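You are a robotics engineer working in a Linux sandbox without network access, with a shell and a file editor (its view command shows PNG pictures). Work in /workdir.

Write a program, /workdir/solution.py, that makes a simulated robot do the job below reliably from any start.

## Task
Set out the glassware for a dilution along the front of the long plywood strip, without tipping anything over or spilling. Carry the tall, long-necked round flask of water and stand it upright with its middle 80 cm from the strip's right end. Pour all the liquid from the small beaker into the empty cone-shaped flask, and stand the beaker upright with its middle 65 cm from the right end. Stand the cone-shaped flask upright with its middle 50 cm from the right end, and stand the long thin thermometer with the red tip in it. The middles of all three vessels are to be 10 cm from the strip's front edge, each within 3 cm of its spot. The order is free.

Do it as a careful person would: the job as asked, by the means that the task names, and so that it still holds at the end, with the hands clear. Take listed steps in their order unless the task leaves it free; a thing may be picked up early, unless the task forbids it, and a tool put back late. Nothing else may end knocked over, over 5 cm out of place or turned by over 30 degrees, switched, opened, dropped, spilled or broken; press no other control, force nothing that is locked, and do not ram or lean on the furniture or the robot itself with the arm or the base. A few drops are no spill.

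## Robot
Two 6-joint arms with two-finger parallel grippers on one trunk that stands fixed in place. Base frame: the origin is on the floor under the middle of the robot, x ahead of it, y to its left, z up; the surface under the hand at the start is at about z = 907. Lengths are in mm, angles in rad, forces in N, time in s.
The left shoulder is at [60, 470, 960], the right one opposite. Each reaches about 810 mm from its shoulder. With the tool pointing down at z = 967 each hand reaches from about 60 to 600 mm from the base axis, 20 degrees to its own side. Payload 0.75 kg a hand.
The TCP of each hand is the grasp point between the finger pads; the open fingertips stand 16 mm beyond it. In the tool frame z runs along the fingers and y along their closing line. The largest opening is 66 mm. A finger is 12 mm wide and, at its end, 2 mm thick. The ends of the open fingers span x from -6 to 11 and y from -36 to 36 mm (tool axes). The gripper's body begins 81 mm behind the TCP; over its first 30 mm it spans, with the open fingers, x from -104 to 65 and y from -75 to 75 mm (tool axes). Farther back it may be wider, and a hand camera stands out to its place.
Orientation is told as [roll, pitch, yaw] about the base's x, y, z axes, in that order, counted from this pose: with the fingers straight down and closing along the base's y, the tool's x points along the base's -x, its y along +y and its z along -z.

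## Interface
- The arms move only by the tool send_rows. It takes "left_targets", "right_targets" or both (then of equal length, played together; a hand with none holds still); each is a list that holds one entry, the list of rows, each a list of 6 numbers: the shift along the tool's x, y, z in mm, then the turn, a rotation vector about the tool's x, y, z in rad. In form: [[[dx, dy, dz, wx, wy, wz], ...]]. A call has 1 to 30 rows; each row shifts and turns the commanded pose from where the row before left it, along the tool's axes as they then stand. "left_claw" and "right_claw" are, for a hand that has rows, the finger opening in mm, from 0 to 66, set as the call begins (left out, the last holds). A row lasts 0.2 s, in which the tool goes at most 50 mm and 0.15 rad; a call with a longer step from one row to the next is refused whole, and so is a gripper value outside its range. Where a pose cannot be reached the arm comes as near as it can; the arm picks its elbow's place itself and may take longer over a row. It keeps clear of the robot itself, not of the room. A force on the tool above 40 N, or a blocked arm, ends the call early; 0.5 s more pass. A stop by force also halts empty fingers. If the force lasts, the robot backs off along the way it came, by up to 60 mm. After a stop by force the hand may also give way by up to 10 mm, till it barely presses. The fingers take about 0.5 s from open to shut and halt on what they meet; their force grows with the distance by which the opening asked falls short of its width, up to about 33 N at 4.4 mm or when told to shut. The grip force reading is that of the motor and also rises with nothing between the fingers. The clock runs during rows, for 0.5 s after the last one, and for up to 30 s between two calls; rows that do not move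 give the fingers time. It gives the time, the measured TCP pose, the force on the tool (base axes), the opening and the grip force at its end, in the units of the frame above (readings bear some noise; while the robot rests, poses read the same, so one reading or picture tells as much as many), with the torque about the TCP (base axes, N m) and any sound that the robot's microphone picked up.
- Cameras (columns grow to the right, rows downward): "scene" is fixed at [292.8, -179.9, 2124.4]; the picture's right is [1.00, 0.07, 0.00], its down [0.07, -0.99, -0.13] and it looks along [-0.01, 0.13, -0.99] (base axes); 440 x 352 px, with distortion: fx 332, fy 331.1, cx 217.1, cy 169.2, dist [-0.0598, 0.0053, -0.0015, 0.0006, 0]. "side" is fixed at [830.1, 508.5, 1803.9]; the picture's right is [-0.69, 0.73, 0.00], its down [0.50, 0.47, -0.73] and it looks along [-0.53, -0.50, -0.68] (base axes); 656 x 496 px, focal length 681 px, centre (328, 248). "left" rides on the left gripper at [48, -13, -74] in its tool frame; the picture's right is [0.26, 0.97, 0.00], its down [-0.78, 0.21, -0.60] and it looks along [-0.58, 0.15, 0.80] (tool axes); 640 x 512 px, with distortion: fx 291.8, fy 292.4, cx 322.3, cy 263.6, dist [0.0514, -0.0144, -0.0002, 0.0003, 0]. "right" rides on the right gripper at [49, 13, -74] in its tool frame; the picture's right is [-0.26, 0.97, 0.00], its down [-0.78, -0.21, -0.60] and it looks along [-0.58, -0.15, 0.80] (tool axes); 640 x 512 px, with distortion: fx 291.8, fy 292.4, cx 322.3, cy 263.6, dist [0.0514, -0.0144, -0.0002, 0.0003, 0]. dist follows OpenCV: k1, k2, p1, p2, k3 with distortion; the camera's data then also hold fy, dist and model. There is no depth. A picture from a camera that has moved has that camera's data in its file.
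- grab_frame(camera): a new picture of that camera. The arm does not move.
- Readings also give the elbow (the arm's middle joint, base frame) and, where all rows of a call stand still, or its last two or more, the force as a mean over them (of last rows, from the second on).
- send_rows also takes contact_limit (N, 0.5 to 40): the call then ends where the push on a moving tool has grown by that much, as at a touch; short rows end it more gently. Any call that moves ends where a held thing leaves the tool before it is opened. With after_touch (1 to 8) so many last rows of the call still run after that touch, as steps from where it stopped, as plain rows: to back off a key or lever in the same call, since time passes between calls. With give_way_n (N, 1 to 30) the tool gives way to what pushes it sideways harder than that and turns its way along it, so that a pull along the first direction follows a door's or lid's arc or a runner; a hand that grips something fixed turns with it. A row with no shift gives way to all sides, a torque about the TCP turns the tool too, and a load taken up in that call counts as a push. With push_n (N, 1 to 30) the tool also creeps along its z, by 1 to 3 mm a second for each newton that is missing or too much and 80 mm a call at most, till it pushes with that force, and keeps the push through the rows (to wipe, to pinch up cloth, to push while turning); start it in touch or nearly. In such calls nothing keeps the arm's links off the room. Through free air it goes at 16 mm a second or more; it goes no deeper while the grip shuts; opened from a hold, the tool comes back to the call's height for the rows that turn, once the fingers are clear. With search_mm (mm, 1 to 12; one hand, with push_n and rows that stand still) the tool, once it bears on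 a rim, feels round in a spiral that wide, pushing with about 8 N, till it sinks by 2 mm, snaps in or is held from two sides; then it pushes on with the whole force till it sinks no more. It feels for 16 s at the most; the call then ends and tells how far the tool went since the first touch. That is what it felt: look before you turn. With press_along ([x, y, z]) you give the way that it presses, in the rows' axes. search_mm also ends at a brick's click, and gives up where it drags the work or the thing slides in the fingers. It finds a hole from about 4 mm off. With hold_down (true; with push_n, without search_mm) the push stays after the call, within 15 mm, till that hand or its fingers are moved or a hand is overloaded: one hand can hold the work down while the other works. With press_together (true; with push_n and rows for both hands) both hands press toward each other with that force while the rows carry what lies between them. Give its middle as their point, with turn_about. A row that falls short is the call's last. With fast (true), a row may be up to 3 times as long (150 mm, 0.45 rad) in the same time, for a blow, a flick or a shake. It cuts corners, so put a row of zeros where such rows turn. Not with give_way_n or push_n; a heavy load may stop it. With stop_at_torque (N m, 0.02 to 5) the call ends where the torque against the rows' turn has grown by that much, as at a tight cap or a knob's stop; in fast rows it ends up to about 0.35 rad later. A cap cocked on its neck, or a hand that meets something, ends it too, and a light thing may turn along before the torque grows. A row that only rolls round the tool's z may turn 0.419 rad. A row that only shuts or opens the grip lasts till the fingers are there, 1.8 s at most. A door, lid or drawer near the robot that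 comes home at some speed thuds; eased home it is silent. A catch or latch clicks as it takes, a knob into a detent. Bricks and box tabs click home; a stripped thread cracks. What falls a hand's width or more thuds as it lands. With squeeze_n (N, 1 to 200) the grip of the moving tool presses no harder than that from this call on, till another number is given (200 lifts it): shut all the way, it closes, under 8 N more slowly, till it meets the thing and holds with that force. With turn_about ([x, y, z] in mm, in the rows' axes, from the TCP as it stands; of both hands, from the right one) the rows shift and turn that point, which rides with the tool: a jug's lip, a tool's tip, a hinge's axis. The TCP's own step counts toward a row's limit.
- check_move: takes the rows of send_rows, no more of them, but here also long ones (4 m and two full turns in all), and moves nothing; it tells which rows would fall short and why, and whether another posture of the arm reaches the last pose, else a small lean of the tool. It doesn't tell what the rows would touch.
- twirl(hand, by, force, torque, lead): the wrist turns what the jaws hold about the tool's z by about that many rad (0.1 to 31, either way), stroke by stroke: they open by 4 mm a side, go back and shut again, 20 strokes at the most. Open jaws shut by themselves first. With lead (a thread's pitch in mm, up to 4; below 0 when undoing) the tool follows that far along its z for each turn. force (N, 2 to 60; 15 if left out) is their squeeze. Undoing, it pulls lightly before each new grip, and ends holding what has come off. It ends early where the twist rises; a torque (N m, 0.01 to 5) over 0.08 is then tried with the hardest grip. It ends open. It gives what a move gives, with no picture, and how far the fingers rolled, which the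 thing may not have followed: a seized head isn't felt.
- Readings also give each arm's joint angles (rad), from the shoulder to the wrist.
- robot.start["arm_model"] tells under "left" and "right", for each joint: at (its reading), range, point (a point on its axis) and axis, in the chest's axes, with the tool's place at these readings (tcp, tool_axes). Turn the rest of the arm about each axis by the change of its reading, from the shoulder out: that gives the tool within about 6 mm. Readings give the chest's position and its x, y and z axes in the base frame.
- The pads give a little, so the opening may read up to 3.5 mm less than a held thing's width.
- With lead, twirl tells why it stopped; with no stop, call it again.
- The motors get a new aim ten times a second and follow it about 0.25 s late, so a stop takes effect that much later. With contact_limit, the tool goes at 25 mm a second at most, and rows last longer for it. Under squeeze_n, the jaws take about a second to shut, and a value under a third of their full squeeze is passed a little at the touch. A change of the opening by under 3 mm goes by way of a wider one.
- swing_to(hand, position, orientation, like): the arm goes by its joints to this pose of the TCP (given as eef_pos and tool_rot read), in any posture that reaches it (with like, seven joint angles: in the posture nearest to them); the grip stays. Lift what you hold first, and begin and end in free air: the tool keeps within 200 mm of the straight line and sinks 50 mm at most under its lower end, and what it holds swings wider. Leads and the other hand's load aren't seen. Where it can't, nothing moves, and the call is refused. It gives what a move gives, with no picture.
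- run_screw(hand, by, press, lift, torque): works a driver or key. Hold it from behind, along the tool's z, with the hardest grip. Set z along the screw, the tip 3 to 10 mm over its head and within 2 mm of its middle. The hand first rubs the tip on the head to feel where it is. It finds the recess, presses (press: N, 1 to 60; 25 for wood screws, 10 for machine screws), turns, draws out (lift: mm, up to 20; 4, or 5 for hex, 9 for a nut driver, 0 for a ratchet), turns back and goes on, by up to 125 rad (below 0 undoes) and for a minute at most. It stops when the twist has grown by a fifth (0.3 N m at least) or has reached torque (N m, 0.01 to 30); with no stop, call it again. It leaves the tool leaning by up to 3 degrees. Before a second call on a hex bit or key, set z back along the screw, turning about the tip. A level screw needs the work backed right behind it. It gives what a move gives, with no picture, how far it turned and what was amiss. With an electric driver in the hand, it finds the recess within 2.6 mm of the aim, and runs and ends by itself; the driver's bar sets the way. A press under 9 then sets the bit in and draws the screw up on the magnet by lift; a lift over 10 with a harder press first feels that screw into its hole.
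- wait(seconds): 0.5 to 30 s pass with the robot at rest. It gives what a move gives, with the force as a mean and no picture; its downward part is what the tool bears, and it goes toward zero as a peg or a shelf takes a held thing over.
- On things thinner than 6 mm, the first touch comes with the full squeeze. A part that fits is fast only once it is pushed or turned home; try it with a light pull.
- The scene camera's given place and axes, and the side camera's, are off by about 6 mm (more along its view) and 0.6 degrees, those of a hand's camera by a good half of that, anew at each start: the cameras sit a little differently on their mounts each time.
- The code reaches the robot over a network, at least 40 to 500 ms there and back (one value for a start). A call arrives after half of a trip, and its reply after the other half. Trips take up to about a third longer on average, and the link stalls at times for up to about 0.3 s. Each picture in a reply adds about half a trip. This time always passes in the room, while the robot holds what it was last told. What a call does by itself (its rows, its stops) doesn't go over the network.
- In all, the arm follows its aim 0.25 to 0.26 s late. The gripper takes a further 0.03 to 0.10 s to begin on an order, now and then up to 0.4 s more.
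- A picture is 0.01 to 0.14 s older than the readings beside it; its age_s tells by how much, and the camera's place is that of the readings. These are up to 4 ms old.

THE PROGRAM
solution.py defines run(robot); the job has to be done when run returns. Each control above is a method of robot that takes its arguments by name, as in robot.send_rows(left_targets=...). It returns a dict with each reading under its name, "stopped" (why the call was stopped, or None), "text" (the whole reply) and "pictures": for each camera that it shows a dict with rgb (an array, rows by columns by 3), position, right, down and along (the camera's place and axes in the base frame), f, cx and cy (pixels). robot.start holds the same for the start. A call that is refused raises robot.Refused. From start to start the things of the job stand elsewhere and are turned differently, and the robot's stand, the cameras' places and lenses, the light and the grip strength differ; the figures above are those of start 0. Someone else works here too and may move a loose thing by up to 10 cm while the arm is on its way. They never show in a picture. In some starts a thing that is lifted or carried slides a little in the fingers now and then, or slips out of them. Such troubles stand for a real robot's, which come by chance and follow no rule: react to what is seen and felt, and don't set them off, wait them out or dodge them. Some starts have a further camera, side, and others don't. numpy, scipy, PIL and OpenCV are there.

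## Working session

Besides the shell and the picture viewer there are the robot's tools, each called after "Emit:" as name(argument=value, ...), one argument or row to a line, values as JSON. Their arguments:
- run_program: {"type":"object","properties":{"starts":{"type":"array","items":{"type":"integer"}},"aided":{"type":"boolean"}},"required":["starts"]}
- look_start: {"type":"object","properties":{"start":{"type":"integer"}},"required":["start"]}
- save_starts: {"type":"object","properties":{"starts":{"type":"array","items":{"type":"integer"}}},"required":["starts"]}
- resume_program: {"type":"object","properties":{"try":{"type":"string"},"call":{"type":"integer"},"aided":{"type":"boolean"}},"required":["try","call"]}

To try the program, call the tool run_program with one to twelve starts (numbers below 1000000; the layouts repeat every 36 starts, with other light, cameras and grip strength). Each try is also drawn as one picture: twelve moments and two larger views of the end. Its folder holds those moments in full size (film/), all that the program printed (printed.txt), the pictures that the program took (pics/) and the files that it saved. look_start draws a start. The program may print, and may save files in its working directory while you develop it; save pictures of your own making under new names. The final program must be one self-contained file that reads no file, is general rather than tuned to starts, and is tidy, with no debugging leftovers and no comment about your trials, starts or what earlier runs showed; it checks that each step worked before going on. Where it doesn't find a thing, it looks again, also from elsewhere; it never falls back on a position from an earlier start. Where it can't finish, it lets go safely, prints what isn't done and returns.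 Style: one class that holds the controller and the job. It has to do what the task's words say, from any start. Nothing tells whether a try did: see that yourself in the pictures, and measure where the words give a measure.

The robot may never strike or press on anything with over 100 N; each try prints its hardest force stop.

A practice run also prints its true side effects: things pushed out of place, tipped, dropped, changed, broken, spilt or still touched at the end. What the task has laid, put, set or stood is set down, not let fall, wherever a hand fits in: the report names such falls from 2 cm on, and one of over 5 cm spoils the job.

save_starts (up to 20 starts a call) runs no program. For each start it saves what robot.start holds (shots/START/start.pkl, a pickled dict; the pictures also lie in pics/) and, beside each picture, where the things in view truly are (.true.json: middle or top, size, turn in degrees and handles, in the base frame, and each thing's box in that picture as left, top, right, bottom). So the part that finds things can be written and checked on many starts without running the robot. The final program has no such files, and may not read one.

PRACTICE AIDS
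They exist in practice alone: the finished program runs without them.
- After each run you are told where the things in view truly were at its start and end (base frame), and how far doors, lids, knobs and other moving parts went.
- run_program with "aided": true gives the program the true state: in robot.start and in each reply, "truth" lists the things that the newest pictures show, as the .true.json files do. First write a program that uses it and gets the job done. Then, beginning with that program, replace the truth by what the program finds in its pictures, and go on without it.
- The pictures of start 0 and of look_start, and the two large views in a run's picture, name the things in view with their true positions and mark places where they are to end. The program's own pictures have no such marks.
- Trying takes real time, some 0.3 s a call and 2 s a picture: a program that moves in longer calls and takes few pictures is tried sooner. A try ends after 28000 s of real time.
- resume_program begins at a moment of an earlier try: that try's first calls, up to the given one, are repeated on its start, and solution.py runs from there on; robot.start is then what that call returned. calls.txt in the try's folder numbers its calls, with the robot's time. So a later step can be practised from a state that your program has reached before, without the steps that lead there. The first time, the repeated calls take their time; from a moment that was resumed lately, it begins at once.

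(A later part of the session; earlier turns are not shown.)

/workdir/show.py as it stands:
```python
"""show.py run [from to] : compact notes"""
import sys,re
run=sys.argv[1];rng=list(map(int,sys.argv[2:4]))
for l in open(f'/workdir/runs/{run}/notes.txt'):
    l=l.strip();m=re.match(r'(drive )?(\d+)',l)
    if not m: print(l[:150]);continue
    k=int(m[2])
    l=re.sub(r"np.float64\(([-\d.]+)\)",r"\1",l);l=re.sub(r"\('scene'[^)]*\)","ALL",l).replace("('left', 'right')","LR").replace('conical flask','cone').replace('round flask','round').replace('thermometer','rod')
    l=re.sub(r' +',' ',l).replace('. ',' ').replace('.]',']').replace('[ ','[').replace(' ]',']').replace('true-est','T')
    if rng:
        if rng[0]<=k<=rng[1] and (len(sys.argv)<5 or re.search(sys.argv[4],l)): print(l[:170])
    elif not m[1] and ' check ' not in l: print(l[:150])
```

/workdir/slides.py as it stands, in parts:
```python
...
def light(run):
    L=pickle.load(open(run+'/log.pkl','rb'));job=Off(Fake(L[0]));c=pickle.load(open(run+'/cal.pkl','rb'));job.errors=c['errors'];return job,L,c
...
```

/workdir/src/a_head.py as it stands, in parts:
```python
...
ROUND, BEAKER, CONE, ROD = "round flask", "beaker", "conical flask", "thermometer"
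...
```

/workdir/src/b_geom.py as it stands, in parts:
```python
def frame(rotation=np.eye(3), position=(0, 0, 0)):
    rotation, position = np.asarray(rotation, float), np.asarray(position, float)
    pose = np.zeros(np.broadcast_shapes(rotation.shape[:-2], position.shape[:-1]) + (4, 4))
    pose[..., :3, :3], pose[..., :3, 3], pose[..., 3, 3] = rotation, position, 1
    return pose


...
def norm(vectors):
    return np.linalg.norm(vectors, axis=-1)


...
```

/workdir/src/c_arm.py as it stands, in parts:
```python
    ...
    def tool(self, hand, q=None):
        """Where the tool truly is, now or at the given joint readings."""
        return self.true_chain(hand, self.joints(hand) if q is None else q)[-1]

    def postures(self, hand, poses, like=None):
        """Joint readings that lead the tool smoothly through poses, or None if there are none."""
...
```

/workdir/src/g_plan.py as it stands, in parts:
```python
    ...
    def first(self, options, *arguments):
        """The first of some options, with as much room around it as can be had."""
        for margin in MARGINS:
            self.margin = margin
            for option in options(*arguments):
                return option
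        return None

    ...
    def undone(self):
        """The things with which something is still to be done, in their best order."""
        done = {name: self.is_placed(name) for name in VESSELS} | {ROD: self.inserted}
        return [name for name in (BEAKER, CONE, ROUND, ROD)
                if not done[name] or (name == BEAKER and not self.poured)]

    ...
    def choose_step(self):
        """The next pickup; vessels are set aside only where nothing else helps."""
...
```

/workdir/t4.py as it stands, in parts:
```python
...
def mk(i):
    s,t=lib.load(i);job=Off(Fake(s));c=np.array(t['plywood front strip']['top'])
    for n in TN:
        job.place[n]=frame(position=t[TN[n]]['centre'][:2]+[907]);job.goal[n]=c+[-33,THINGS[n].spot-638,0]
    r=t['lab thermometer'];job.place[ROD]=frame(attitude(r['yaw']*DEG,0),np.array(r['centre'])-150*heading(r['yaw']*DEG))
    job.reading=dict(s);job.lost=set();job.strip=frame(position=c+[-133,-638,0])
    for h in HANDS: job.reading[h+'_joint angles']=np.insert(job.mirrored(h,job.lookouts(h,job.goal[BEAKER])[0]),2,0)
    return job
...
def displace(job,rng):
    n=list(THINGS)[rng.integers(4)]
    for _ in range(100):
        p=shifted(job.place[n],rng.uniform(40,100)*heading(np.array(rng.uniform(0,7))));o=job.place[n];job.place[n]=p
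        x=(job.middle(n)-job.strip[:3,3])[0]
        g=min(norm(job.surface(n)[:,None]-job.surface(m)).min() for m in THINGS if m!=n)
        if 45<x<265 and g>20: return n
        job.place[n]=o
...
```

View /workdir/tmp/a.png

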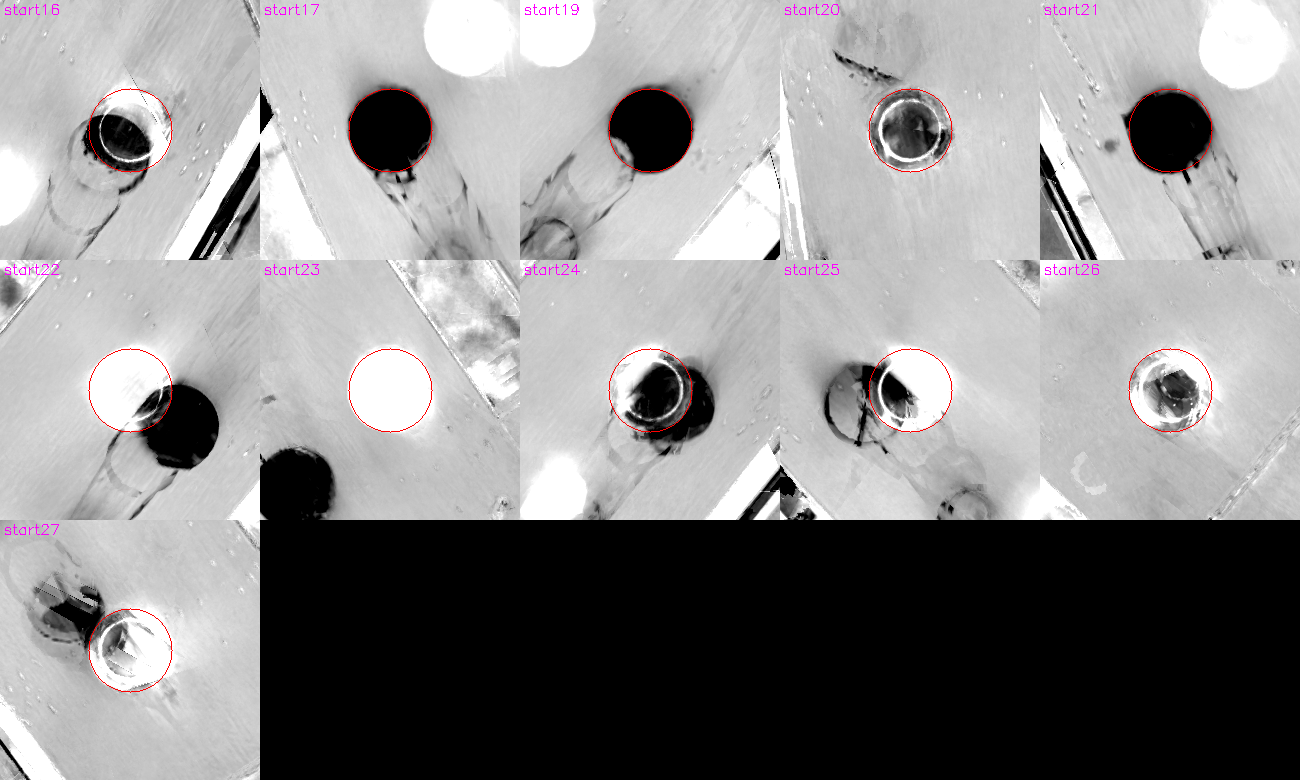

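Emit:
run_program(
  starts=[18,28,29,30,31,32,33,34,35,36,37,38],
  aided=true,
)

```text
start 18: the program ran to its end; ended at 371 s after 215 calls; force stops 0; side effects: none; picture: runs/013_start18/film.png
truly, at the start (base frame, mm): small beaker middle [559.0, 224.0, 944.0], turned 106.0 degrees; conical flask middle [571.0, -15.0, 979.0], turned -50.0 degrees; plywood front strip top [471.0, 165.0, 907.0], turned -90.0 degrees; measuring flask middle [484.0, 337.0, 1012.0], turned -61.0 degrees; lab thermometer middle [408.0, -226.0, 912.0], turned -128.0 degrees; white data connector middle [614.0, -368.0, 910.0], turned -85.0 degrees
truly, at the end (base frame, mm): small beaker middle [439.0, 172.0, 944.0], turned 84.0 degrees; conical flask middle [438.0, 27.0, 979.0], turned -43.0 degrees; plywood front strip top [471.0, 165.0, 907.0], turned -90.0 degrees; measuring flask middle [434.0, 327.0, 1012.0], turned -67.0 degrees; lab thermometer middle [428.0, 25.0, 1060.0], turned 178.0 degrees; white data connector middle [614.0, -368.0, 910.0], turned -85.0 degrees
truly, parts that move: stir knob turns from 0 (shut) to 270 (open) degrees: 0 at the start, 0 to 0 on the way, 0 at the end; heat knob turns from 0 (shut) to 270 (open) degrees: 0 at the start, 0 to 0 on the way, 0 at the end; hotplate power switch turns from -12 (shut) to 12 (open) degrees: 12 at the start, 12 to 12 on the way, 12 at the end
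The glassware is set out.

start 28: the program ran to its end; ended at 287 s after 226 calls; force stops 0; side effects: none; picture: runs/013_start28/film.png
truly, at the start (base frame, mm): small beaker middle [528.0, 159.0, 944.0], turned -128.0 degrees; conical flask middle [476.0, -27.0, 979.0], turned 108.0 degrees; plywood front strip top [421.0, 115.0, 907.0], turned -90.0 degrees; measuring flask middle [360.0, 354.0, 1012.0], turned 125.0 degrees; lab thermometer middle [376.0, -273.0, 912.0], turned 110.0 degrees; white data connector middle [564.0, -418.0, 910.0], turned -85.0 degrees
truly, at the end (base frame, mm): small beaker middle [390.0, 126.0, 944.0], turned -98.0 degrees; conical flask middle [386.0, -24.0, 979.0], turned 121.0 degrees; plywood front strip top [421.0, 115.0, 907.0], turned -90.0 degrees; measuring flask middle [391.0, 277.0, 1012.0], turned 109.0 degrees; lab thermometer middle [388.0, -35.0, 1061.0], turned -90.0 degrees; white data connector middle [564.0, -418.0, 910.0], turned -85.0 degrees
truly, parts that move: hotplate power switch turns from -12 (shut) to 12 (open) degrees: 12 at the start, 12 to 12 on the way, 12 at the end; stir knob turns from 0 (shut) to 270 (open) degrees: 0 at the start, 0 to 0 on the way, 0 at the end; heat knob turns from 0 (shut) to 270 (open) degrees: 0 at the start, 0 to 0 on the way, 0 at the end
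The glassware is set out.

start 29: the program ran to its end; ended at 274 s after 235 calls; force stops 0; side effects: none; picture: runs/013_start29/film.png
truly, at the start (base frame, mm): small beaker middle [306.0, 119.0, 944.0], turned -95.0 degrees; conical flask middle [360.0, -121.0, 979.0], turned 101.0 degrees; plywood front strip top [371.0, 115.0, 907.0], turned -90.0 degrees; measuring flask middle [456.0, 409.0, 1012.0], turned -112.0 degrees; lab thermometer middle [381.0, -316.0, 912.0], turned 51.0 degrees; white data connector middle [514.0, -418.0, 910.0], turned -85.0 degrees; paper label middle [651.0, 505.0, 921.0], turned -90.0 degrees
truly, at the end (base frame, mm): small beaker middle [341.0, 125.0, 944.0], turned -25.0 degrees; conical flask middle [339.0, -24.0, 979.0], turned 111.0 degrees; plywood front strip top [371.0, 115.0, 907.0], turned -90.0 degrees; measuring flask middle [342.0, 278.0, 1012.0], turned -139.0 degrees; lab thermometer middle [332.0, -15.0, 1060.0], turned 127.0 degrees; white data connector middle [514.0, -418.0, 910.0], turned -85.0 degrees; paper label middle [651.0, 505.0, 921.0], turned -90.0 degrees
truly, parts that move: hotplate power switch turns from -12 (shut) to 12 (open) degrees: 12 at the start, 12 to 12 on the way, 12 at the end; stir knob turns from 0 (shut) to 270 (open) degrees: 0 at the start, 0 to 0 on the way, 0 at the end; heat knob turns from 0 (shut) to 270 (open) degrees: 0 at the start, 0 to 0 on the way, 0 at the end; clamp jaw turns from -3 (shut) to 25 (open) degrees: -0.8 at the start, -0.8 to -0.8 on the way, -0.8 at the end
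The glassware is set out.

start 30: the program ran to its end; ended at 283 s after 205 calls; force stops 0; side effects: none; picture: runs/013_start30/film.png
truly, at the start (base frame, mm): small beaker middle [368.0, 162.0, 944.0], turned -5.0 degrees; conical flask middle [354.0, -7.0, 979.0], turned -29.0 degrees; plywood front strip top [371.0, 115.0, 907.0], turned -90.0 degrees; measuring flask middle [365.0, 406.0, 1012.0], turned -61.0 degrees; lab thermometer middle [473.0, -181.0, 912.0], turned -92.0 degrees; white data connector middle [514.0, -418.0, 910.0], turned -85.0 degrees; paper label middle [651.0, 505.0, 921.0], turned -90.0 degrees
truly, at the end (base frame, mm): small beaker middle [339.0, 126.0, 944.0], turned -72.0 degrees; conical flask middle [337.0, -24.0, 979.0], turned -25.0 degrees; plywood front strip top [371.0, 115.0, 907.0], turned -90.0 degrees; measuring flask middle [336.0, 278.0, 1012.0], turned -84.0 degrees; lab thermometer middle [326.0, -24.0, 1061.0], turned 175.0 degrees; white data connector middle [514.0, -418.0, 910.0], turned -85.0 degrees; paper label middle [651.0, 505.0, 921.0], turned -90.0 degrees
truly, parts that move: hotplate power switch turns from -12 (shut) to 12 (open) degrees: 12 at the start, 12 to 12 on the way, 12 at the end; stir knob turns from 0 (shut) to 270 (open) degrees: 0 at the start, 0 to 0 on the way, 0 at the end; heat knob turns from 0 (shut) to 270 (open) degrees: 0 at the start, 0 to 0 on the way, 0 at the end; clamp jaw turns from -3 (shut) to 25 (open) degrees: -0.8 at the start, -0.8 to -0.8 on the way, -0.8 at the end
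The glassware is set out.

start 31: the program ran to its end; ended at 336 s after 211 calls; force stops 0; side effects: none; picture: runs/013_start31/film.png
truly, at the start (base frame, mm): small beaker middle [434.0, -18.0, 944.0], turned -17.0 degrees; conical flask middle [518.0, -187.0, 979.0], turned -132.0 degrees; plywood front strip top [471.0, 65.0, 907.0], turned -90.0 degrees; measuring flask middle [542.0, 338.0, 1012.0], turned 22.0 degrees; lab thermometer middle [423.0, -327.0, 912.0], turned -92.0 degrees; white data connector middle [614.0, -468.0, 910.0], turned -85.0 degrees
truly, at the end (base frame, mm): small beaker middle [442.0, 78.0, 944.0], turned -24.0 degrees; conical flask middle [438.0, -74.0, 979.0], turned -116.0 degrees; plywood front strip top [471.0, 65.0, 907.0], turned -90.0 degrees; measuring flask middle [437.0, 226.0, 1012.0], turned 1.0 degrees; lab thermometer middle [428.0, -69.0, 1060.0], turned 146.0 degrees; white data connector middle [614.0, -468.0, 910.0], turned -85.0 degrees
truly, parts that move: hotplate power switch turns from -12 (shut) to 12 (open) degrees: 12 at the start, 12 to 12 on the way, 12 at the end; heat knob turns from 0 (shut) to 270 (open) degrees: 0 at the start, 0 to 0 on the way, 0 at the end; stir knob turns from 0 (shut) to 270 (open) degrees: 0 at the start, 0 to 0 on the way, 0 at the end; clamp jaw turns from -3 (shut) to 25 (open) degrees: -0.8 at the start, -0.8 to -0.8 on the way, -0.8 at the end
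The glassware is set out.

start 32: the program ran to its end; ended at 286 s after 233 calls; force stops 0; side effects: none; picture: runs/013_start32/film.png
truly, at the start (base frame, mm): small beaker middle [429.0, 226.0, 944.0], turned 109.0 degrees; conical flask middle [411.0, -44.0, 979.0], turned -66.0 degrees; plywood front strip top [421.0, 215.0, 907.0], turned -90.0 degrees; measuring flask middle [462.0, 377.0, 1012.0], turned -38.0 degrees; lab thermometer middle [392.0, -232.0, 912.0], turned 40.0 degrees; white data connector middle [564.0, -318.0, 910.0], turned -85.0 degrees
truly, at the end (base frame, mm): small beaker middle [390.0, 227.0, 944.0], turned 171.0 degrees; conical flask middle [389.0, 78.0, 979.0], turned -56.0 degrees; plywood front strip top [421.0, 215.0, 907.0], turned -90.0 degrees; measuring flask middle [387.0, 376.0, 1012.0], turned -39.0 degrees; lab thermometer middle [383.0, 87.0, 1060.0], turned 112.0 degrees; white data connector middle [564.0, -318.0, 910.0], turned -85.0 degrees
truly, parts that move: stir knob turns from 0 (shut) to 270 (open) degrees: 0 at the start, 0 to 0 on the way, 0 at the end; heat knob turns from 0 (shut) to 270 (open) degrees: 0 at the start, 0 to 0 on the way, 0 at the end; hotplate power switch turns from -12 (shut) to 12 (open) degrees: 12 at the start, 12 to 12 on the way, 12 at the end
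The glassware is set out.

start 33: the program ran to its end; ended at 349 s after 205 calls; force stops 0; side effects: none; picture: runs/013_start33/film.png
truly, at the start (base frame, mm): small beaker middle [486.0, 149.0, 944.0], turned -79.0 degrees; conical flask middle [371.0, -99.0, 979.0], turned -143.0 degrees; plywood front strip top [371.0, 65.0, 907.0], turned -90.0 degrees; measuring flask middle [454.0, 389.0, 1012.0], turned 78.0 degrees; lab thermometer middle [392.0, -277.0, 912.0], turned -14.0 degrees; white data connector middle [514.0, -468.0, 910.0], turned -85.0 degrees; paper label middle [651.0, 455.0, 921.0], turned -90.0 degrees
truly, at the end (base frame, mm): small beaker middle [338.0, 76.0, 944.0], turned -168.0 degrees; conical flask middle [340.0, -73.0, 979.0], turned -133.0 degrees; plywood front strip top [371.0, 65.0, 907.0], turned -90.0 degrees; measuring flask middle [338.0, 223.0, 1012.0], turned 53.0 degrees; lab thermometer middle [348.0, -67.0, 1061.0], turned 35.0 degrees; white data connector middle [514.0, -468.0, 910.0], turned -85.0 degrees; paper label middle [651.0, 455.0, 921.0], turned -90.0 degrees
truly, parts that move: stir knob turns from 0 (shut) to 270 (open) degrees: 0 at the start, 0 to 0 on the way, 0 at the end; heat knob turns from 0 (shut) to 270 (open) degrees: 0 at the start, 0 to 0 on the way, 0 at the end; hotplate power switch turns from -12 (shut) to 12 (open) degrees: 12 at the start, 12 to 12 on the way, 12 at the end
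The glassware is set out.

start 34: the program ran to its end; ended at 345 s after 229 calls; force stops 0; side effects: none; picture: runs/013_start34/film.png
truly, at the start (base frame, mm): small beaker middle [357.0, 60.0, 944.0], turned 10.0 degrees; conical flask middle [484.0, -95.0, 979.0], turned -66.0 degrees; plywood front strip top [371.0, 65.0, 907.0], turned -90.0 degrees; measuring flask middle [387.0, 211.0, 1012.0], turned -94.0 degrees; lab thermometer middle [370.0, -328.0, 912.0], turned -81.0 degrees; white data connector middle [514.0, -468.0, 910.0], turned -85.0 degrees; paper label middle [651.0, 455.0, 921.0], turned -90.0 degrees
truly, at the end (base frame, mm): small beaker middle [342.0, 78.0, 944.0], turned -3.0 degrees; conical flask middle [337.0, -71.0, 979.0], turned -45.0 degrees; plywood front strip top [371.0, 65.0, 907.0], turned -90.0 degrees; measuring flask middle [337.0, 227.0, 1012.0], turned -92.0 degrees; lab thermometer middle [326.0, -70.0, 1060.0], turned 178.0 degrees; white data connector middle [514.0, -468.0, 910.0], turned -85.0 degrees; paper label middle [651.0, 455.0, 921.0], turned -90.0 degrees
truly, parts that move: stir knob turns from 0 (shut) to 270 (open) degrees: 0 at the start, 0 to 0 on the way, 0 at the end; heat knob turns from 0 (shut) to 270 (open) degrees: 0 at the start, 0 to 0 on the way, 0 at the end; hotplate power switch turns from -12 (shut) to 12 (open) degrees: 12 at the start, 12 to 12 on the way, 12 at the end
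The glassware is set out.

start 35: the program ran to its end; ended at 264 s after 205 calls; force stops 0; side effects: none; picture: runs/013_start35/film.png
truly, at the start (base frame, mm): small beaker middle [406.0, 27.0, 944.0], turned -97.0 degrees; conical flask middle [364.0, -98.0, 979.0], turned 129.0 degrees; plywood front strip top [371.0, 65.0, 907.0], turned -90.0 degrees; measuring flask middle [378.0, 358.0, 1012.0], turned -123.0 degrees; lab thermometer middle [410.0, -330.0, 912.0], turned -107.0 degrees; white data connector middle [514.0, -468.0, 910.0], turned -85.0 degrees; paper label middle [651.0, 455.0, 921.0], turned -90.0 degrees
truly, at the end (base frame, mm): small beaker middle [339.0, 75.0, 944.0], turned -169.0 degrees; conical flask middle [339.0, -74.0, 979.0], turned 138.0 degrees; plywood front strip top [371.0, 65.0, 907.0], turned -90.0 degrees; measuring flask middle [338.0, 225.0, 1012.0], turned -140.0 degrees; lab thermometer middle [328.0, -72.0, 1060.0], turned 169.0 degrees; white data connector middle [514.0, -468.0, 910.0], turned -85.0 degrees; paper label middle [651.0, 455.0, 921.0], turned -90.0 degrees
truly, parts that move: stir knob turns from 0 (shut) to 270 (open) degrees: 0 at the start, 0 to 0 on the way, 0 at the end; heat knob turns from 0 (shut) to 270 (open) degrees: 0 at the start, 0 to 0 on the way, 0 at the end; hotplate power switch turns from -12 (shut) to 12 (open) degrees: 12 at the start, 12 to 12 on the way, 12 at the end
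The glassware is set out.

start 36: the program ran to its end; ended at 365 s after 228 calls; force stops 0; side effects: none; picture: runs/013_start36/film.png
truly, at the start (base frame, mm): small beaker middle [478.0, 29.0, 944.0], turned -59.0 degrees; conical flask middle [371.0, -74.0, 979.0], turned 88.0 degrees; plywood front strip top [371.0, 65.0, 907.0], turned -90.0 degrees; measuring flask middle [354.0, 334.0, 1012.0], turned -52.0 degrees; lab thermometer middle [395.0, -349.0, 912.0], turned 87.0 degrees; white data connector middle [514.0, -468.0, 910.0], turned -85.0 degrees; paper label middle [651.0, 455.0, 921.0], turned -90.0 degrees
truly, at the end (base frame, mm): small beaker middle [341.0, 77.0, 944.0], turned -20.0 degrees; conical flask middle [339.0, -72.0, 979.0], turned 97.0 degrees; plywood front strip top [371.0, 65.0, 907.0], turned -90.0 degrees; measuring flask middle [337.0, 226.0, 1012.0], turned -75.0 degrees; lab thermometer middle [346.0, -80.0, 1061.0], turned -44.0 degrees; white data connector middle [514.0, -468.0, 910.0], turned -85.0 degrees; paper label middle [651.0, 455.0, 921.0], turned -90.0 degrees
truly, parts that move: stir knob turns from 0 (shut) to 270 (open) degrees: 0 at the start, 0 to 0 on the way, 0 at the end; heat knob turns from 0 (shut) to 270 (open) degrees: 0 at the start, 0 to 0 on the way, 0 at the end; hotplate power switch turns from -12 (shut) to 12 (open) degrees: 12 at the start, 12 to 12 on the way, 12 at the end; clamp jaw turns from -3 (shut) to 25 (open) degrees: -0.8 at the start, -0.8 to -0.8 on the way, -0.8 at the end
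The glassware is set out.

start 37: the program ran to its end; ended at 332 s after 209 calls; force stops 0; side effects: none; picture: runs/013_start37/film.png
truly, at the start (base frame, mm): small beaker middle [369.0, 8.0, 944.0], turned 66.0 degrees; conical flask middle [507.0, -179.0, 979.0], turned 61.0 degrees; plywood front strip top [421.0, 15.0, 907.0], turned -90.0 degrees; measuring flask middle [357.0, 329.0, 1012.0], turned -115.0 degrees; lab thermometer middle [406.0, -404.0, 912.0], turned -155.0 degrees; white data connector middle [564.0, -518.0, 910.0], turned -85.0 degrees
truly, at the end (base frame, mm): small beaker middle [389.0, 29.0, 944.0], turned 40.0 degrees; conical flask middle [389.0, -124.0, 979.0], turned 73.0 degrees; plywood front strip top [421.0, 15.0, 907.0], turned -90.0 degrees; measuring flask middle [385.0, 179.0, 1012.0], turned -126.0 degrees; lab thermometer middle [379.0, -120.0, 1060.0], turned 156.0 degrees; white data connector middle [564.0, -518.0, 910.0], turned -85.0 degrees
truly, parts that move: stir knob turns from 0 (shut) to 270 (open) degrees: 0 at the start, 0 to 0 on the way, 0 at the end; heat knob turns from 0 (shut) to 270 (open) degrees: 0 at the start, 0 to 0 on the way, 0 at the end; hotplate power switch turns from -12 (shut) to 12 (open) degrees: 12 at the start, 12 to 12 on the way, 12 at the end
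The glassware is set out.

start 38: the program ran to its end; ended at 337 s after 206 calls; force stops 0; side effects: none; picture: runs/013_start38/film.png
truly, at the start (base frame, mm): small beaker middle [372.0, 42.0, 944.0], turned 38.0 degrees; conical flask middle [422.0, -124.0, 979.0], turned 87.0 degrees; plywood front strip top [371.0, 65.0, 907.0], turned -90.0 degrees; measuring flask middle [309.0, 373.0, 1012.0], turned -155.0 degrees; lab thermometer middle [436.0, -368.0, 912.0], turned -94.0 degrees; white data connector middle [514.0, -468.0, 910.0], turned -85.0 degrees; paper label middle [651.0, 455.0, 921.0], turned -90.0 degrees
truly, at the end (base frame, mm): small beaker middle [339.0, 77.0, 944.0], turned 25.0 degrees; conical flask middle [338.0, -74.0, 979.0], turned 104.0 degrees; plywood front strip top [371.0, 65.0, 907.0], turned -90.0 degrees; measuring flask middle [337.0, 227.0, 1012.0], turned -170.0 degrees; lab thermometer middle [329.0, -69.0, 1061.0], turned 161.0 degrees; white data connector middle [514.0, -468.0, 910.0], turned -85.0 degrees; paper label middle [651.0, 455.0, 921.0], turned -90.0 degrees
truly, parts that move: stir knob turns from 0 (shut) to 270 (open) degrees: 0 at the start, 0 to 0 on the way, 0 at the end; heat knob turns from 0 (shut) to 270 (open) degrees: 0 at the start, 0 to 0 on the way, 0 at the end; hotplate power switch turns from -12 (shut) to 12 (open) degrees: 12 at the start, 12 to 12 on the way, 12 at the end; clamp jaw turns from -3 (shut) to 25 (open) degrees: -0.8 at the start, -0.8 to -0.8 on the way, -0.8 at the end
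The glassware is set out.
```

Emit:
run_program(
  starts=[3,4,7,9,10,14,15],
  aided=true,
)

```text
start 3: the program ran to its end; ended at 313 s after 267 calls; force stops 0; side effects: none; picture: runs/014_start3/film.png
truly, at the start (base frame, mm): small beaker middle [435.0, 62.0, 944.0], turned -15.0 degrees; conical flask middle [505.0, -103.0, 979.0], turned -56.0 degrees; plywood front strip top [421.0, 65.0, 907.0], turned -90.0 degrees; measuring flask middle [534.0, 425.0, 1012.0], turned -2.0 degrees; lab thermometer middle [413.0, -299.0, 912.0], turned 134.0 degrees; white data connector middle [564.0, -468.0, 910.0], turned -85.0 degrees
truly, at the end (base frame, mm): small beaker middle [391.0, 77.0, 944.0], turned -65.0 degrees; conical flask middle [390.0, -75.0, 979.0], turned -48.0 degrees; plywood front strip top [421.0, 65.0, 907.0], turned -90.0 degrees; measuring flask middle [387.0, 225.0, 1012.0], turned -33.0 degrees; lab thermometer middle [379.0, -74.0, 1060.0], turned 159.0 degrees; white data connector middle [564.0, -468.0, 910.0], turned -85.0 degrees
truly, parts that move: hotplate power switch turns from -12 (shut) to 12 (open) degrees: 12 at the start, 12 to 12 on the way, 12 at the end; stir knob turns from 0 (shut) to 270 (open) degrees: 0 at the start, 0 to 0 on the way, 0 at the end; heat knob turns from 0 (shut) to 270 (open) degrees: 0 at the start, 0 to 0 on the way, 0 at the end; vial drawer of the chromatograph slides from 0 (shut) to 110 (open) mm: 0 at the start, 0 to 0 on the way, 0 at the end; chromatograph power switch turns from -12 (shut) to 12 (open) degrees: 12 at the start, 12 to 12 on the way, 12 at the end; clamp jaw turns from -3 (shut) to 25 (open) degrees: -0.8 at the start, -0.8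 to -0.8 on the way, -0.8 at the end
Setback: a move ended early: stopped in row 10 (right hand): the held thing left the tool; the commanded pose is now the measured one
The glassware is set out.

start 4: the program ran to its end; ended at 313 s after 226 calls; force stops 0; side effects: none; picture: runs/014_start4/film.png
truly, at the start (base frame, mm): small beaker middle [394.0, -48.0, 944.0], turned 161.0 degrees; conical flask middle [325.0, -194.0, 979.0], turned 63.0 degrees; plywood front strip top [371.0, 15.0, 907.0], turned -90.0 degrees; measuring flask middle [326.0, 232.0, 1012.0], turned 35.0 degrees; lab thermometer middle [389.0, -419.0, 912.0], turned 105.0 degrees; white data connector middle [514.0, -518.0, 910.0], turned -85.0 degrees; paper label middle [651.0, 405.0, 921.0], turned -90.0 degrees
truly, at the end (base frame, mm): small beaker middle [339.0, 26.0, 944.0], turned 168.0 degrees; conical flask middle [331.0, -128.0, 979.0], turned 64.0 degrees; plywood front strip top [371.0, 15.0, 907.0], turned -90.0 degrees; measuring flask middle [338.0, 178.0, 1012.0], turned 29.0 degrees; lab thermometer middle [327.0, -138.0, 1061.0], turned -101.0 degrees; white data connector middle [514.0, -518.0, 910.0], turned -85.0 degrees; paper label middle [651.0, 405.0, 921.0], turned -90.0 degrees
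truly, parts that move: stir knob turns from 0 (shut) to 270 (open) degrees: 0 at the start, 0 to 0 on the way, 0 at the end; heat knob turns from 0 (shut) to 270 (open) degrees: 0 at the start, 0 to 0 on the way, 0 at the end; hotplate power switch turns from -12 (shut) to 12 (open) degrees: 12 at the start, 12 to 12 on the way, 12 at the end; clamp jaw turns from -3 (shut) to 25 (open) degrees: -0.8 at the start, -0.8 to -0.8 on the way, -0.8 at the end
Setback: the conical flask has slid in the fingers
The glassware is set out.

start 7: the program ran to its end; ended at 320 s after 243 calls; force stops 0; side effects: none; picture: runs/014_start7/film.png
truly, at the start (base frame, mm): small beaker middle [499.0, 153.0, 944.0], turned -51.0 degrees; conical flask middle [420.0, -74.0, 979.0], turned 104.0 degrees; plywood front strip top [421.0, 115.0, 907.0], turned -90.0 degrees; measuring flask middle [529.0, 326.0, 1012.0], turned -94.0 degrees; lab thermometer middle [526.0, -161.0, 912.0], turned -97.0 degrees; white data connector middle [564.0, -418.0, 910.0], turned -85.0 degrees
truly, at the end (base frame, mm): small beaker middle [390.0, 125.0, 944.0], turned -11.0 degrees; conical flask middle [388.0, -27.0, 979.0], turned 104.0 degrees; plywood front strip top [421.0, 115.0, 907.0], turned -90.0 degrees; measuring flask middle [389.0, 273.0, 1012.0], turned -113.0 degrees; lab thermometer middle [378.0, -30.0, 1061.0], turned -159.0 degrees; white data connector middle [564.0, -418.0, 910.0], turned -85.0 degrees
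truly, parts that move: hotplate power switch turns from -12 (shut) to 12 (open) degrees: 12 at the start, 12 to 12 on the way, 12 at the end; stir knob turns from 0 (shut) to 270 (open) degrees: 0 at the start, 0 to 0 on the way, 0 at the end; heat knob turns from 0 (shut) to 270 (open) degrees: 0 at the start, 0 to 0 on the way, 0 at the end
The glassware is set out.

start 9: the program ran to its end; ended at 292 s after 202 calls; force stops 0; side effects: none; picture: runs/014_start9/film.png
truly, at the start (base frame, mm): small beaker middle [494.0, 17.0, 944.0], turned 62.0 degrees; conical flask middle [354.0, -82.0, 979.0], turned -18.0 degrees; plywood front strip top [371.0, 65.0, 907.0], turned -90.0 degrees; measuring flask middle [312.0, 276.0, 1012.0], turned 175.0 degrees; lab thermometer middle [390.0, -349.0, 912.0], turned -87.0 degrees; white data connector middle [514.0, -468.0, 910.0], turned -85.0 degrees; paper label middle [651.0, 455.0, 921.0], turned -90.0 degrees
truly, at the end (base frame, mm): small beaker middle [340.0, 75.0, 944.0], turned 111.0 degrees; conical flask middle [338.0, -73.0, 979.0], turned -11.0 degrees; plywood front strip top [371.0, 65.0, 907.0], turned -90.0 degrees; measuring flask middle [336.0, 229.0, 1012.0], turned 165.0 degrees; lab thermometer middle [328.0, -73.0, 1061.0], turned 175.0 degrees; white data connector middle [514.0, -468.0, 910.0], turned -85.0 degrees; paper label middle [651.0, 455.0, 921.0], turned -90.0 degrees
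truly, parts that move: hotplate power switch turns from -12 (shut) to 12 (open) degrees: 12 at the start, 12 to 12 on the way, 12 at the end; stir knob turns from 0 (shut) to 270 (open) degrees: 0 at the start, 0 to 0 on the way, 0 at the end; heat knob turns from 0 (shut) to 270 (open) degrees: 0 at the start, 0 to 0 on the way, 0 at the end
The glassware is set out.

start 10: the program ran to its end; ended at 316 s after 227 calls; force stops 0; side effects: none; picture: runs/014_start10/film.png
truly, at the start (base frame, mm): small beaker middle [492.0, -47.0, 944.0], turned -147.0 degrees; conical flask middle [529.0, -256.0, 979.0], turned 51.0 degrees; plywood front strip top [421.0, 15.0, 907.0], turned -90.0 degrees; measuring flask middle [476.0, 263.0, 1012.0], turned -66.0 degrees; lab thermometer middle [369.0, -369.0, 912.0], turned -69.0 degrees; white data connector middle [564.0, -518.0, 910.0], turned -85.0 degrees
truly, at the end (base frame, mm): small beaker middle [391.0, 29.0, 944.0], turned -171.0 degrees; conical flask middle [392.0, -120.0, 979.0], turned 75.0 degrees; plywood front strip top [421.0, 15.0, 907.0], turned -90.0 degrees; measuring flask middle [387.0, 179.0, 1012.0], turned -88.0 degrees; lab thermometer middle [382.0, -116.0, 1061.0], turned 154.0 degrees; white data connector middle [564.0, -518.0, 910.0], turned -85.0 degrees
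truly, parts that move: heat knob turns from 0 (shut) to 270 (open) degrees: 0 at the start, 0 to 0 on the way, 0 at the end; stir knob turns from 0 (shut) to 270 (open) degrees: 0 at the start, 0 to 0 on the way, 0 at the end; hotplate power switch turns from -12 (shut) to 12 (open) degrees: 12 at the start, 12 to 12 on the way, 12 at the end; second tweezer leg turns from 0 (shut) to 4 (open) degrees: 0 at the start, 0 to 0 on the way, 0 at the end
The glassware is set out.

start 14: the program ran to its end; ended at 315 s after 233 calls; force stops 0; side effects: none; picture: runs/014_start14/film.png
truly, at the start (base frame, mm): small beaker middle [442.0, 114.0, 944.0], turned -50.0 degrees; conical flask middle [486.0, -114.0, 979.0], turned -7.0 degrees; plywood front strip top [371.0, 65.0, 907.0], turned -90.0 degrees; measuring flask middle [407.0, 412.0, 1012.0], turned -153.0 degrees; lab thermometer middle [476.0, -388.0, 912.0], turned 95.0 degrees; white data connector middle [514.0, -468.0, 910.0], turned -85.0 degrees; paper label middle [651.0, 455.0, 921.0], turned -90.0 degrees
truly, at the end (base frame, mm): small beaker middle [341.0, 77.0, 944.0], turned -90.0 degrees; conical flask middle [340.0, -72.0, 979.0], turned 14.0 degrees; plywood front strip top [371.0, 65.0, 907.0], turned -90.0 degrees; measuring flask middle [337.0, 226.0, 1012.0], turned -180.0 degrees; lab thermometer middle [329.0, -73.0, 1060.0], turned 179.0 degrees; white data connector middle [514.0, -468.0, 910.0], turned -85.0 degrees; paper label middle [651.0, 455.0, 921.0], turned -90.0 degrees
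truly, parts that move: stir knob turns from 0 (shut) to 270 (open) degrees: 0 at the start, 0 to 0 on the way, 0 at the end; heat knob turns from 0 (shut) to 270 (open) degrees: 0 at the start, 0 to 0 on the way, 0 at the end; hotplate power switch turns from -12 (shut) to 12 (open) degrees: 12 at the start, 12 to 12 on the way, 12 at the end; clamp jaw turns from -3 (shut) to 25 (open) degrees: -0.8 at the start, -0.8 to -0.8 on the way, -0.8 at the end
The glassware is set out.

start 15: the program ran to its end; ended at 280 s after 215 calls; force stops 0; side effects: none; picture: runs/014_start15/film.png
truly, at the start (base frame, mm): small beaker middle [497.0, 139.0, 944.0], turned 91.0 degrees; conical flask middle [395.0, -125.0, 979.0], turned -151.0 degrees; plywood front strip top [371.0, 65.0, 907.0], turned -90.0 degrees; measuring flask middle [426.0, 431.0, 1012.0], turned 173.0 degrees; lab thermometer middle [417.0, -369.0, 912.0], turned 103.0 degrees; white data connector middle [514.0, -468.0, 910.0], turned -85.0 degrees; paper label middle [651.0, 455.0, 921.0], turned -90.0 degrees
truly, at the end (base frame, mm): small beaker middle [338.0, 77.0, 944.0], turned 28.0 degrees; conical flask middle [339.0, -71.0, 979.0], turned -137.0 degrees; plywood front strip top [371.0, 65.0, 907.0], turned -90.0 degrees; measuring flask middle [340.0, 229.0, 1012.0], turned 131.0 degrees; lab thermometer middle [347.0, -79.0, 1061.0], turned -34.0 degrees; white data connector middle [514.0, -468.0, 910.0], turned -85.0 degrees; paper label middle [651.0, 455.0, 921.0], turned -90.0 degrees
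truly, parts that move: hotplate power switch turns from -12 (shut) to 12 (open) degrees: 12 at the start, 12 to 12 on the way, 12 at the end; stir knob turns from 0 (shut) to 270 (open) degrees: 0 at the start, 0 to 0 on the way, 0 at the end; heat knob turns from 0 (shut) to 270 (open) degrees: 0 at the start, 0 to 0 on the way, 0 at the end; chromatograph power switch turns from -12 (shut) to 12 (open) degrees: 12 at the start, 12 to 12 on the way, 12 at the end; clamp jaw turns from -3 (shut) to 25 (open) degrees: -0.8 at the start, -0.8 to -0.8 on the way, -0.8 at the end
The glassware is set out.
```

```bash
cd /workdir; export OMP_NUM_THREADS=1 OPENBLAS_NUM_THREADS=1; cp solution.py tmp/solution_014.py; python slides.py runs/013_* runs/014_* 2>&1 | grep -v "mean force" | cut -c1-160 | head -40;  python show.py 014_start3 | grep -B3 -A8 SETBACK; python show.py 014_start4 | grep -B3 -A4 SETBACK; echo; python slides.py runs/010_* runs/011_* 2>&1 | grep -v "mean force" | cut -c1-120 | head -40
```

```text
013_start18 101 103 beaker held 26s [-1. -3. -5.] foot 118.0 tilt 46 49.2
013_start18 105 111 beaker held 52s [1. 2. 6.] foot 103.0 tilt 0 49.1
013_start37 139 round flask low after lift 2.0 0
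013_start38 58 60 beaker held 17s [ 3. -1.  6.] foot 110.0 tilt 46 49.0
013_start38 62 69 beaker held 43s [-2.  0. -5.] foot 103.0 tilt 1 49.1
014_start14 63 65 beaker held 19s [ 5. -1.  3.] foot 108.0 tilt 36 48.9
014_start4 113 conical flask low after lift 0.0 1
33 62s STEP beaker right 30.0 True
54 80s hold beaker [-4 1 2] [0 5 -0] 0.39 0.42 0.42 T [-2 -3 1]
59 83s hold beaker [1 -1 -0] [-0 -1 0] 0.44 0.45 0.45 T [-1 -3 0]
60 88s SETBACK a move ended early: stopped in row 10 (right hand): the held thing left the tool; the commanded pose is now the measured one
77 106s find beaker 6 [449.23 9.82 906.5] [0.07, 0.43, 0.15, 0.1] T [5 35 2]
77 106s STEP beaker right 30.0 True
98 124s hold beaker [-2 0 1] [-0 4 -0] 0.37 0.4 0.4 T [0 -2 0]
103 129s hold beaker [3 0 -3] [0 -6 0] 0.41 0.47 0.48 T [-2 -1 -3]
108 134s hold beaker [-0 1 -1] [-0 0 -0] 0.44 0.43 0.44 T [-2 -1 0]
115 159s tint 0.52 0.15
120 161s hold beaker [-0 1 -1] [-0 -1 0] 0.4 0.38 0.4 T [-1 -2 -1]
125 164s hold beaker [0 0 1] [-0 1 -0] 0.41 0.41 0.41 T [-1 -2 -0]
85 139s hold beaker [-1 1 0] [0 2 0] 0.43 0.42 0.44 T [-0 -2 4]
99 162s STEP cone right 30.0 False
116 179s hold cone [11 0 -17] [-0 -5 0] 0.21 0.41 0.41 T [-1 1 -12]
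116 179s SETBACK the cone has slid in the fingers
121 184s hold cone [3 0 -2] [-0 -1 0] 0.39 0.39 0.39 T [-3 -2 3]
135 202s STEP round left 30.0 False
152 219s hold round [-0 1 5] [-0 2 -0] 0.29 0.28 0.3 T [-2 -1 5]
157 223s hold round [-2 2 5] [1 2 -0] 0.3 0.3 0.33 T [-1 -1 5]

010_start2 87 89 beaker held 15s [4. 0. 5.] foot 108.0 tilt 46 49.0
010_start2 92 99 beaker held 39s [-3.  0. -5.] foot 103.0 tilt 0 48.9
010_start2 247 253 thermometer MOVED [-6.  1.  0.] foot 0.0 tilt 0 
010_start3 142 144 round flask held 5s [12.  7. 17.] foot -4.0 tilt 7 20.8
011_start10 268 275 beaker held 41s [-4. -3.  2.] foot 103.0 tilt 1 49.5
011_start10 347 349 round flask held 6s [17.  5. 15.] foot -3.0 tilt 6 21.5
011_start14 114 116 conical flask held 5s [11.  2. 16.] foot 0.0 tilt 1 35.2
011_start14 151 153 round flask held 5s [13.  2. 15.] foot -2.0 tilt 4 19.6
011_start15 42 44 conical flask MOVED [ 64. -61.   0.] foot 0.0 tilt 0 
011_start15 421 beaker low after lift 0.0 0
011_start15 422 424 beaker held 4s [16. -1. 12.] foot 30.0 tilt 2 50.7
011_start4 145 round flask low after lift 0.0 0
011_start6 60 62 beaker held 10s [ 3. -1.  5.] foot 119.0 tilt 46 49.3
011_start6 65 72 beaker held 34s [-3.  1. -5.] foot 106.0 tilt 1 48.9
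011_start7 158 160 conical flask held 5s [14. -3. 13.] foot 0.0 tilt 1 35.0
011_start9 171 173 thermometer MOVED [-24. -89.   1.] foot 0.0 tilt 0 
011_start9 173 174 thermometer MOVED [-2. -6.  0.] foot 0.0 tilt 0 
```

```bash
cd /workdir && export OMP_NUM_THREADS=1 OPENBLAS_NUM_THREADS=1; python show.py 014_start3 48 66 'drive.*right'; python - <<'EOF'
from slides import *
job,L,c=light('runs/014_start3')
for k in range(55,70):
    x=L[k]
    if 't' in x: print(k,x['t'],x['right_eef_pos'],x['right_grip_width'],x['right_gripper_force'],[ (a,b) for a,b in x.items() if 'sound' in a])
    for o in x.get('truth',[]):
        if 'beaker' in o['name'] and k in (56,59,60,61,62,66,69): print('   ',k,{a:b for a,b in o.items() if a in('centre','tilt','foot_top_z')})
print(L[60]['text'][:900])
print(len(L[60]['call'][1]['right_targets'][0]))
EOF
python show.py 013_start37 130 150 'hold'
```

```text
drive 50 right [437 66 948] [-0.1 -0 -4.1] [-1 4 4 -4 -5 4] [-0.7, -1.0, -10.3] 49.1
drive 55 right [441 24 984] [0.5 -0 -2.2] [-2 6 4 -4 -6 2] [1.6, 0.0, -10.2] 49.1
drive 63 right [391 -58 1180] [-2.7 -4.7 13.1] [1 -21 11 -0 -8 -1] [0.4, -0.8, -10.2] 66.1
drive 64 right [344 -396 1228] [5.6 -8.6 2.4] [-24 -7 -3 18 5 -20] [14.5, -1.0, 11.2] 66.1
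55 83.4 [439.3, 29.0, 990.6] 49.1 32.4 []
    56 {'centre': [438.0, 21.0, 993.0], 'tilt': 2, 'foot_top_z': [956.0, 1031.0]}
    59 {'centre': [438.0, 21.0, 994.0], 'tilt': 2, 'foot_top_z': [956.0, 1031.0]}
60 87.5 [444.7, -24.9, 1041.3] 0.0 24.3 []
    60 {'centre': [449.0, 7.0, 944.0], 'tilt': 0, 'foot_top_z': [907.0, 980.0]}
61 88.9 [444.4, -24.4, 1037.5] 57.1 0.0 []
    61 {'centre': [449.0, 7.0, 944.0], 'tilt': 0, 'foot_top_z': [907.0, 980.0]}
62 89.8 [444.4, -24.4, 1037.6] 66.1 0.0 []
    62 {'centre': [449.0, 7.0, 944.0], 'tilt': 0, 'foot_top_z': [907.0, 980.0]}
63 92.8 [389.3, -57.4, 1188.4] 66.1 0.1 []
64 97.8 [341.1, -397.2, 1220.6] 66.1 0.1 []
    66 {'centre': [449.0, 7.0, 944.0], 'tilt': 0, 'foot_top_z': [907.0, 980.0]}
69 101.6 [273.5, -249.0, 1209.8] 66.1 0.0 []
    69 {'centre': [449.0, 7.0, 944.0], 'tilt': 0, 'foot_top_z': [907.0, 980.0]}
t: 87.5
left_eef_pos: [354.5, 388.1, 1228.6]
left_tool_rot: [-0.002, -0.682, -1.258]
left_ft_force: [-0.7, 0.7, -2.5]
left_moment: [-0.13, -0.14, -0.01]
left_grip_width: 66.1
left_gripper_force: 0.0
left_joint angles: [-0.147, -0.251, 0.0, 1.415, 0.689, 1.785, -1.187]
left_elbow: [42.0, 469.1, 1265.5]
right_eef_pos: [444.7, -24.9, 1041.3]
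right_tool_rot: [-0.058, -1.005, -0.1]
right_ft_force: [6.9, 17.2, 3.6]
right_moment: [-0.19, -0.02, -0.4]
right_grip_width: 0.0
right_gripper_force: 24.3
right_joint angles: [1.138, 0.618, 0.0, 1.026, -1.005, 1.309, 1.452]
right_elbow: [151.6, -266.0, 1170.5]
right joints allow a turn about the tool's z of: [1.571, -4.363]
chest position: [0.1, -0.0, 960.0]
chest axes: [[1.0, 0.0, 0.0], [0.0, 1.0, 0.0], [0.0, 0.0, 1.0]]
stopped in row 10 (right hand): the held thing left the tool; the commanded pose is now the measured one
10
141 223s hold round [-5 1 -9] [-0 2 -0] 0.23 0.24 0.25 T [-7 2 -12]
145 227s hold round [-2 0 -7] [-0 -2 0] 0.24 0.24 0.29 T [-7 2 -12]
149 231s hold round [-3 2 -9] [0 1 0] 0.24 0.3 0.3 T [-6 2 -12]
```

```bash
cd /workdir; export OMP_NUM_THREADS=1 OPENBLAS_NUM_THREADS=1; cat t4.py; diff solution.py tmp/solution_014.py && echo same
```

```text
from off import *
import lib,time
TN={ROUND:'measuring flask',BEAKER:'small beaker',CONE:'conical flask'}
def mk(i):
    s,t=lib.load(i);job=Off(Fake(s));c=np.array(t['plywood front strip']['top'])
    for n in TN:
        job.place[n]=frame(position=t[TN[n]]['centre'][:2]+[907]);job.goal[n]=c+[-33,THINGS[n].spot-638,0]
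    r=t['lab thermometer'];job.place[ROD]=frame(attitude(r['yaw']*DEG,0),np.array(r['centre'])-150*heading(r['yaw']*DEG))
    job.reading=dict(s);job.lost=set();job.strip=frame(position=c+[-133,-638,0])
    for h in HANDS: job.reading[h+'_joint angles']=np.insert(job.mirrored(h,job.lookouts(h,job.goal[BEAKER])[0]),2,0)
    return job
def desc(job,h,T): return '%.0f/%.0f'%(-np.arcsin(T[2,2]*.9999)/DEG,(np.arctan2(T[1,2],T[0,2])-job.bearing(h,T[:3,3]))/DEG)
def displace(job,rng):
    n=list(THINGS)[rng.integers(4)]
    for _ in range(100):
        p=shifted(job.place[n],rng.uniform(40,100)*heading(np.array(rng.uniform(0,7))));o=job.place[n];job.place[n]=p
        x=(job.middle(n)-job.strip[:3,3])[0]
        g=min(norm(job.surface(n)[:,None]-job.surface(m)).min() for m in THINGS if m!=n)
        if 45<x<265 and g>20: return n
        job.place[n]=o
if __name__=='__main__':
  for i in (map(int,sys.argv[1:]) if sys.argv[1:] else range(36)):
    job=mk(i%36);out=[];t=time.time()
    if i>=36: out.append('mv '+displace(job,np.random.default_rng(i))[0])
    while job.undone() and len(out)<9:
        try: H=job.choose_step()
        except Setback: out.append('FAIL');break
        m=job.margin;q=job.postures(H.hand,H.grasp)[0];o=f'{H.name[:1]} {H.hand[0]} m{m:.0f} '+desc(job,H.hand,H.grasp)
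        if H.name==ROD:
            p=job.first(job.insertions,H,q);job.inserted=True
        else:
            if H.pours:
                th,tip=job.first(job.pourings,H,q);q=th[-1];job.poured=True;o+=' pour '+desc(job,H.hand,job.tool(H.hand,q))+' %.1f'%norm(np.diff(tip,axis=0)).sum()
            if H.spot is not job.goal[H.name]: o='PARK '+o
            p=job.first(job.placings,H,q);job.place[H.name]=frame(position=H.spot)
        out.append(o+' > '+desc(job,H.hand,job.tool(H.hand,p[-1])))
    print(i,'%.0fs'%(time.time()-t),' | '.join(out),flush=True)
same
```

```bash
cd /workdir && export OMP_NUM_THREADS=1 OPENBLAS_NUM_THREADS=1; cat > t16.py <<'EOF'
"""planner: margins, heights of carries (max foot height / path length over 40 mm)"""
from t4 import *
import multiprocessing as mp
def hi(job,H,p):
    f=(job.tool(H.hand,p)@H.hold)[:,:3,3];return '%.0f'%norm(np.diff(f,axis=0))[f[1:,2]>907+40].sum()
def one(i):
    job=mk(i%36);out=[];t=time.time();worst=0
    if i>=36: out.append('mv '+displace(job,np.random.default_rng(i))[0])
    while job.undone() and len(out)<9:
        try: H=job.choose_step()
        except Setback: out.append('FAIL');break
        m=job.margin;q=job.postures(H.hand,H.grasp)[0];o=f'{H.name[:1]}{H.hand[0]}'+(f' m{m:.0f}' if m<30 else '')
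        if H.name==ROD:
            p=job.first(job.insertions,H,q);job.inserted=True
        else:
            if H.pours:
                th,tip=job.first(job.pourings,H,q);q=th[-1];job.poured=True;o+=' '+hi(job,H,th)
            if H.spot is not job.goal[H.name]: o='PARK '+o
            p=job.first(job.placings,H,q);job.place[H.name]=frame(position=H.spot);o+=' '+hi(job,H,p)
        out.append(o)
    return f'{i} %.0fs '%(time.time()-t)+'|'.join(out)
if __name__=='__main__':
    with mp.Pool(2) as p: R=p.map(one,range(*map(int,sys.argv[1:3])),1)
    for a,b in zip(R[::2],R[1::2]): print(a.ljust(48),b)
EOF
python t16.py 0 36
```

```text
0 0s bl 249 147|cr 0|rl 0|tr                     1 0s br 130 126|cr 0|rl 0|tr
2 0s br 113 128|cr 0|rl 0|tr                     3 0s br 107 105|cr 0|rl 0|tr
4 0s br 135 138|cr 0|rl 0|tr                     5 0s bl 173 196|cr 0|rl 0|tr
6 1s br 69 90|cr 0|rl 0|tr                       7 0s bl 261 191|cr 0|rl 0|tr
8 0s br 82 126|cr 0|rl 0|tr                      9 0s bl 167 118|cr 0|rl 0|tr
10 0s br 120 168|cr 0|rl 0|tr                    11 1s br 143 104|cr 0|rl 0|tr
12 0s bl 125 95|cr 0|rl 0|tr                     13 0s bl 105 95|rl 0|tr
14 0s br 139 126|cr 0|rl 0|tr                    15 1s cr 0|bl 154 106|rl 0|tr
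16 0s bl 79 115|cr 0|rl 0|tr                     17 1s cr 0|bl 307 428|rl 0|tr
18 1s cr 0|bl 294 430|rl 0|tr                    19 1s cr 0|bl 153 100|rl 0|tr
20 0s br 154 143|cr 0|rl 0|tr                    21 1s cr 0|bl 141 95|rl 0|tr
22 0s bl 150 126|cr 0|rl 0|tr                    23 1s br 106 91|cr 0|rl 0|tr
24 0s bl 101 113|cr 0|rl 0|tr                    25 0s bl 229 140|cr 0|rl 0|tr
26 0s br 141 167|cr 0|rl 0|tr                    27 0s br 171 131|cr 0|rl 0|tr
28 0s bl 272 162|cr 0|rl 0|tr                    29 0s bl 323 173|cr 0|rl 0|tr
30 0s bl 111 92|cr 0|rl 0|tr                     31 0s br 98 152|cr 0|rl 0|tr
32 0s bl 264 238|cr 0|rl 0|tr                    33 0s bl 173 130|cr 0|rl 0|tr
34 0s br 104 114|cr 0|rl 0|tr                    35 0s bl 88 126|cr 0|rl 0|tr
```

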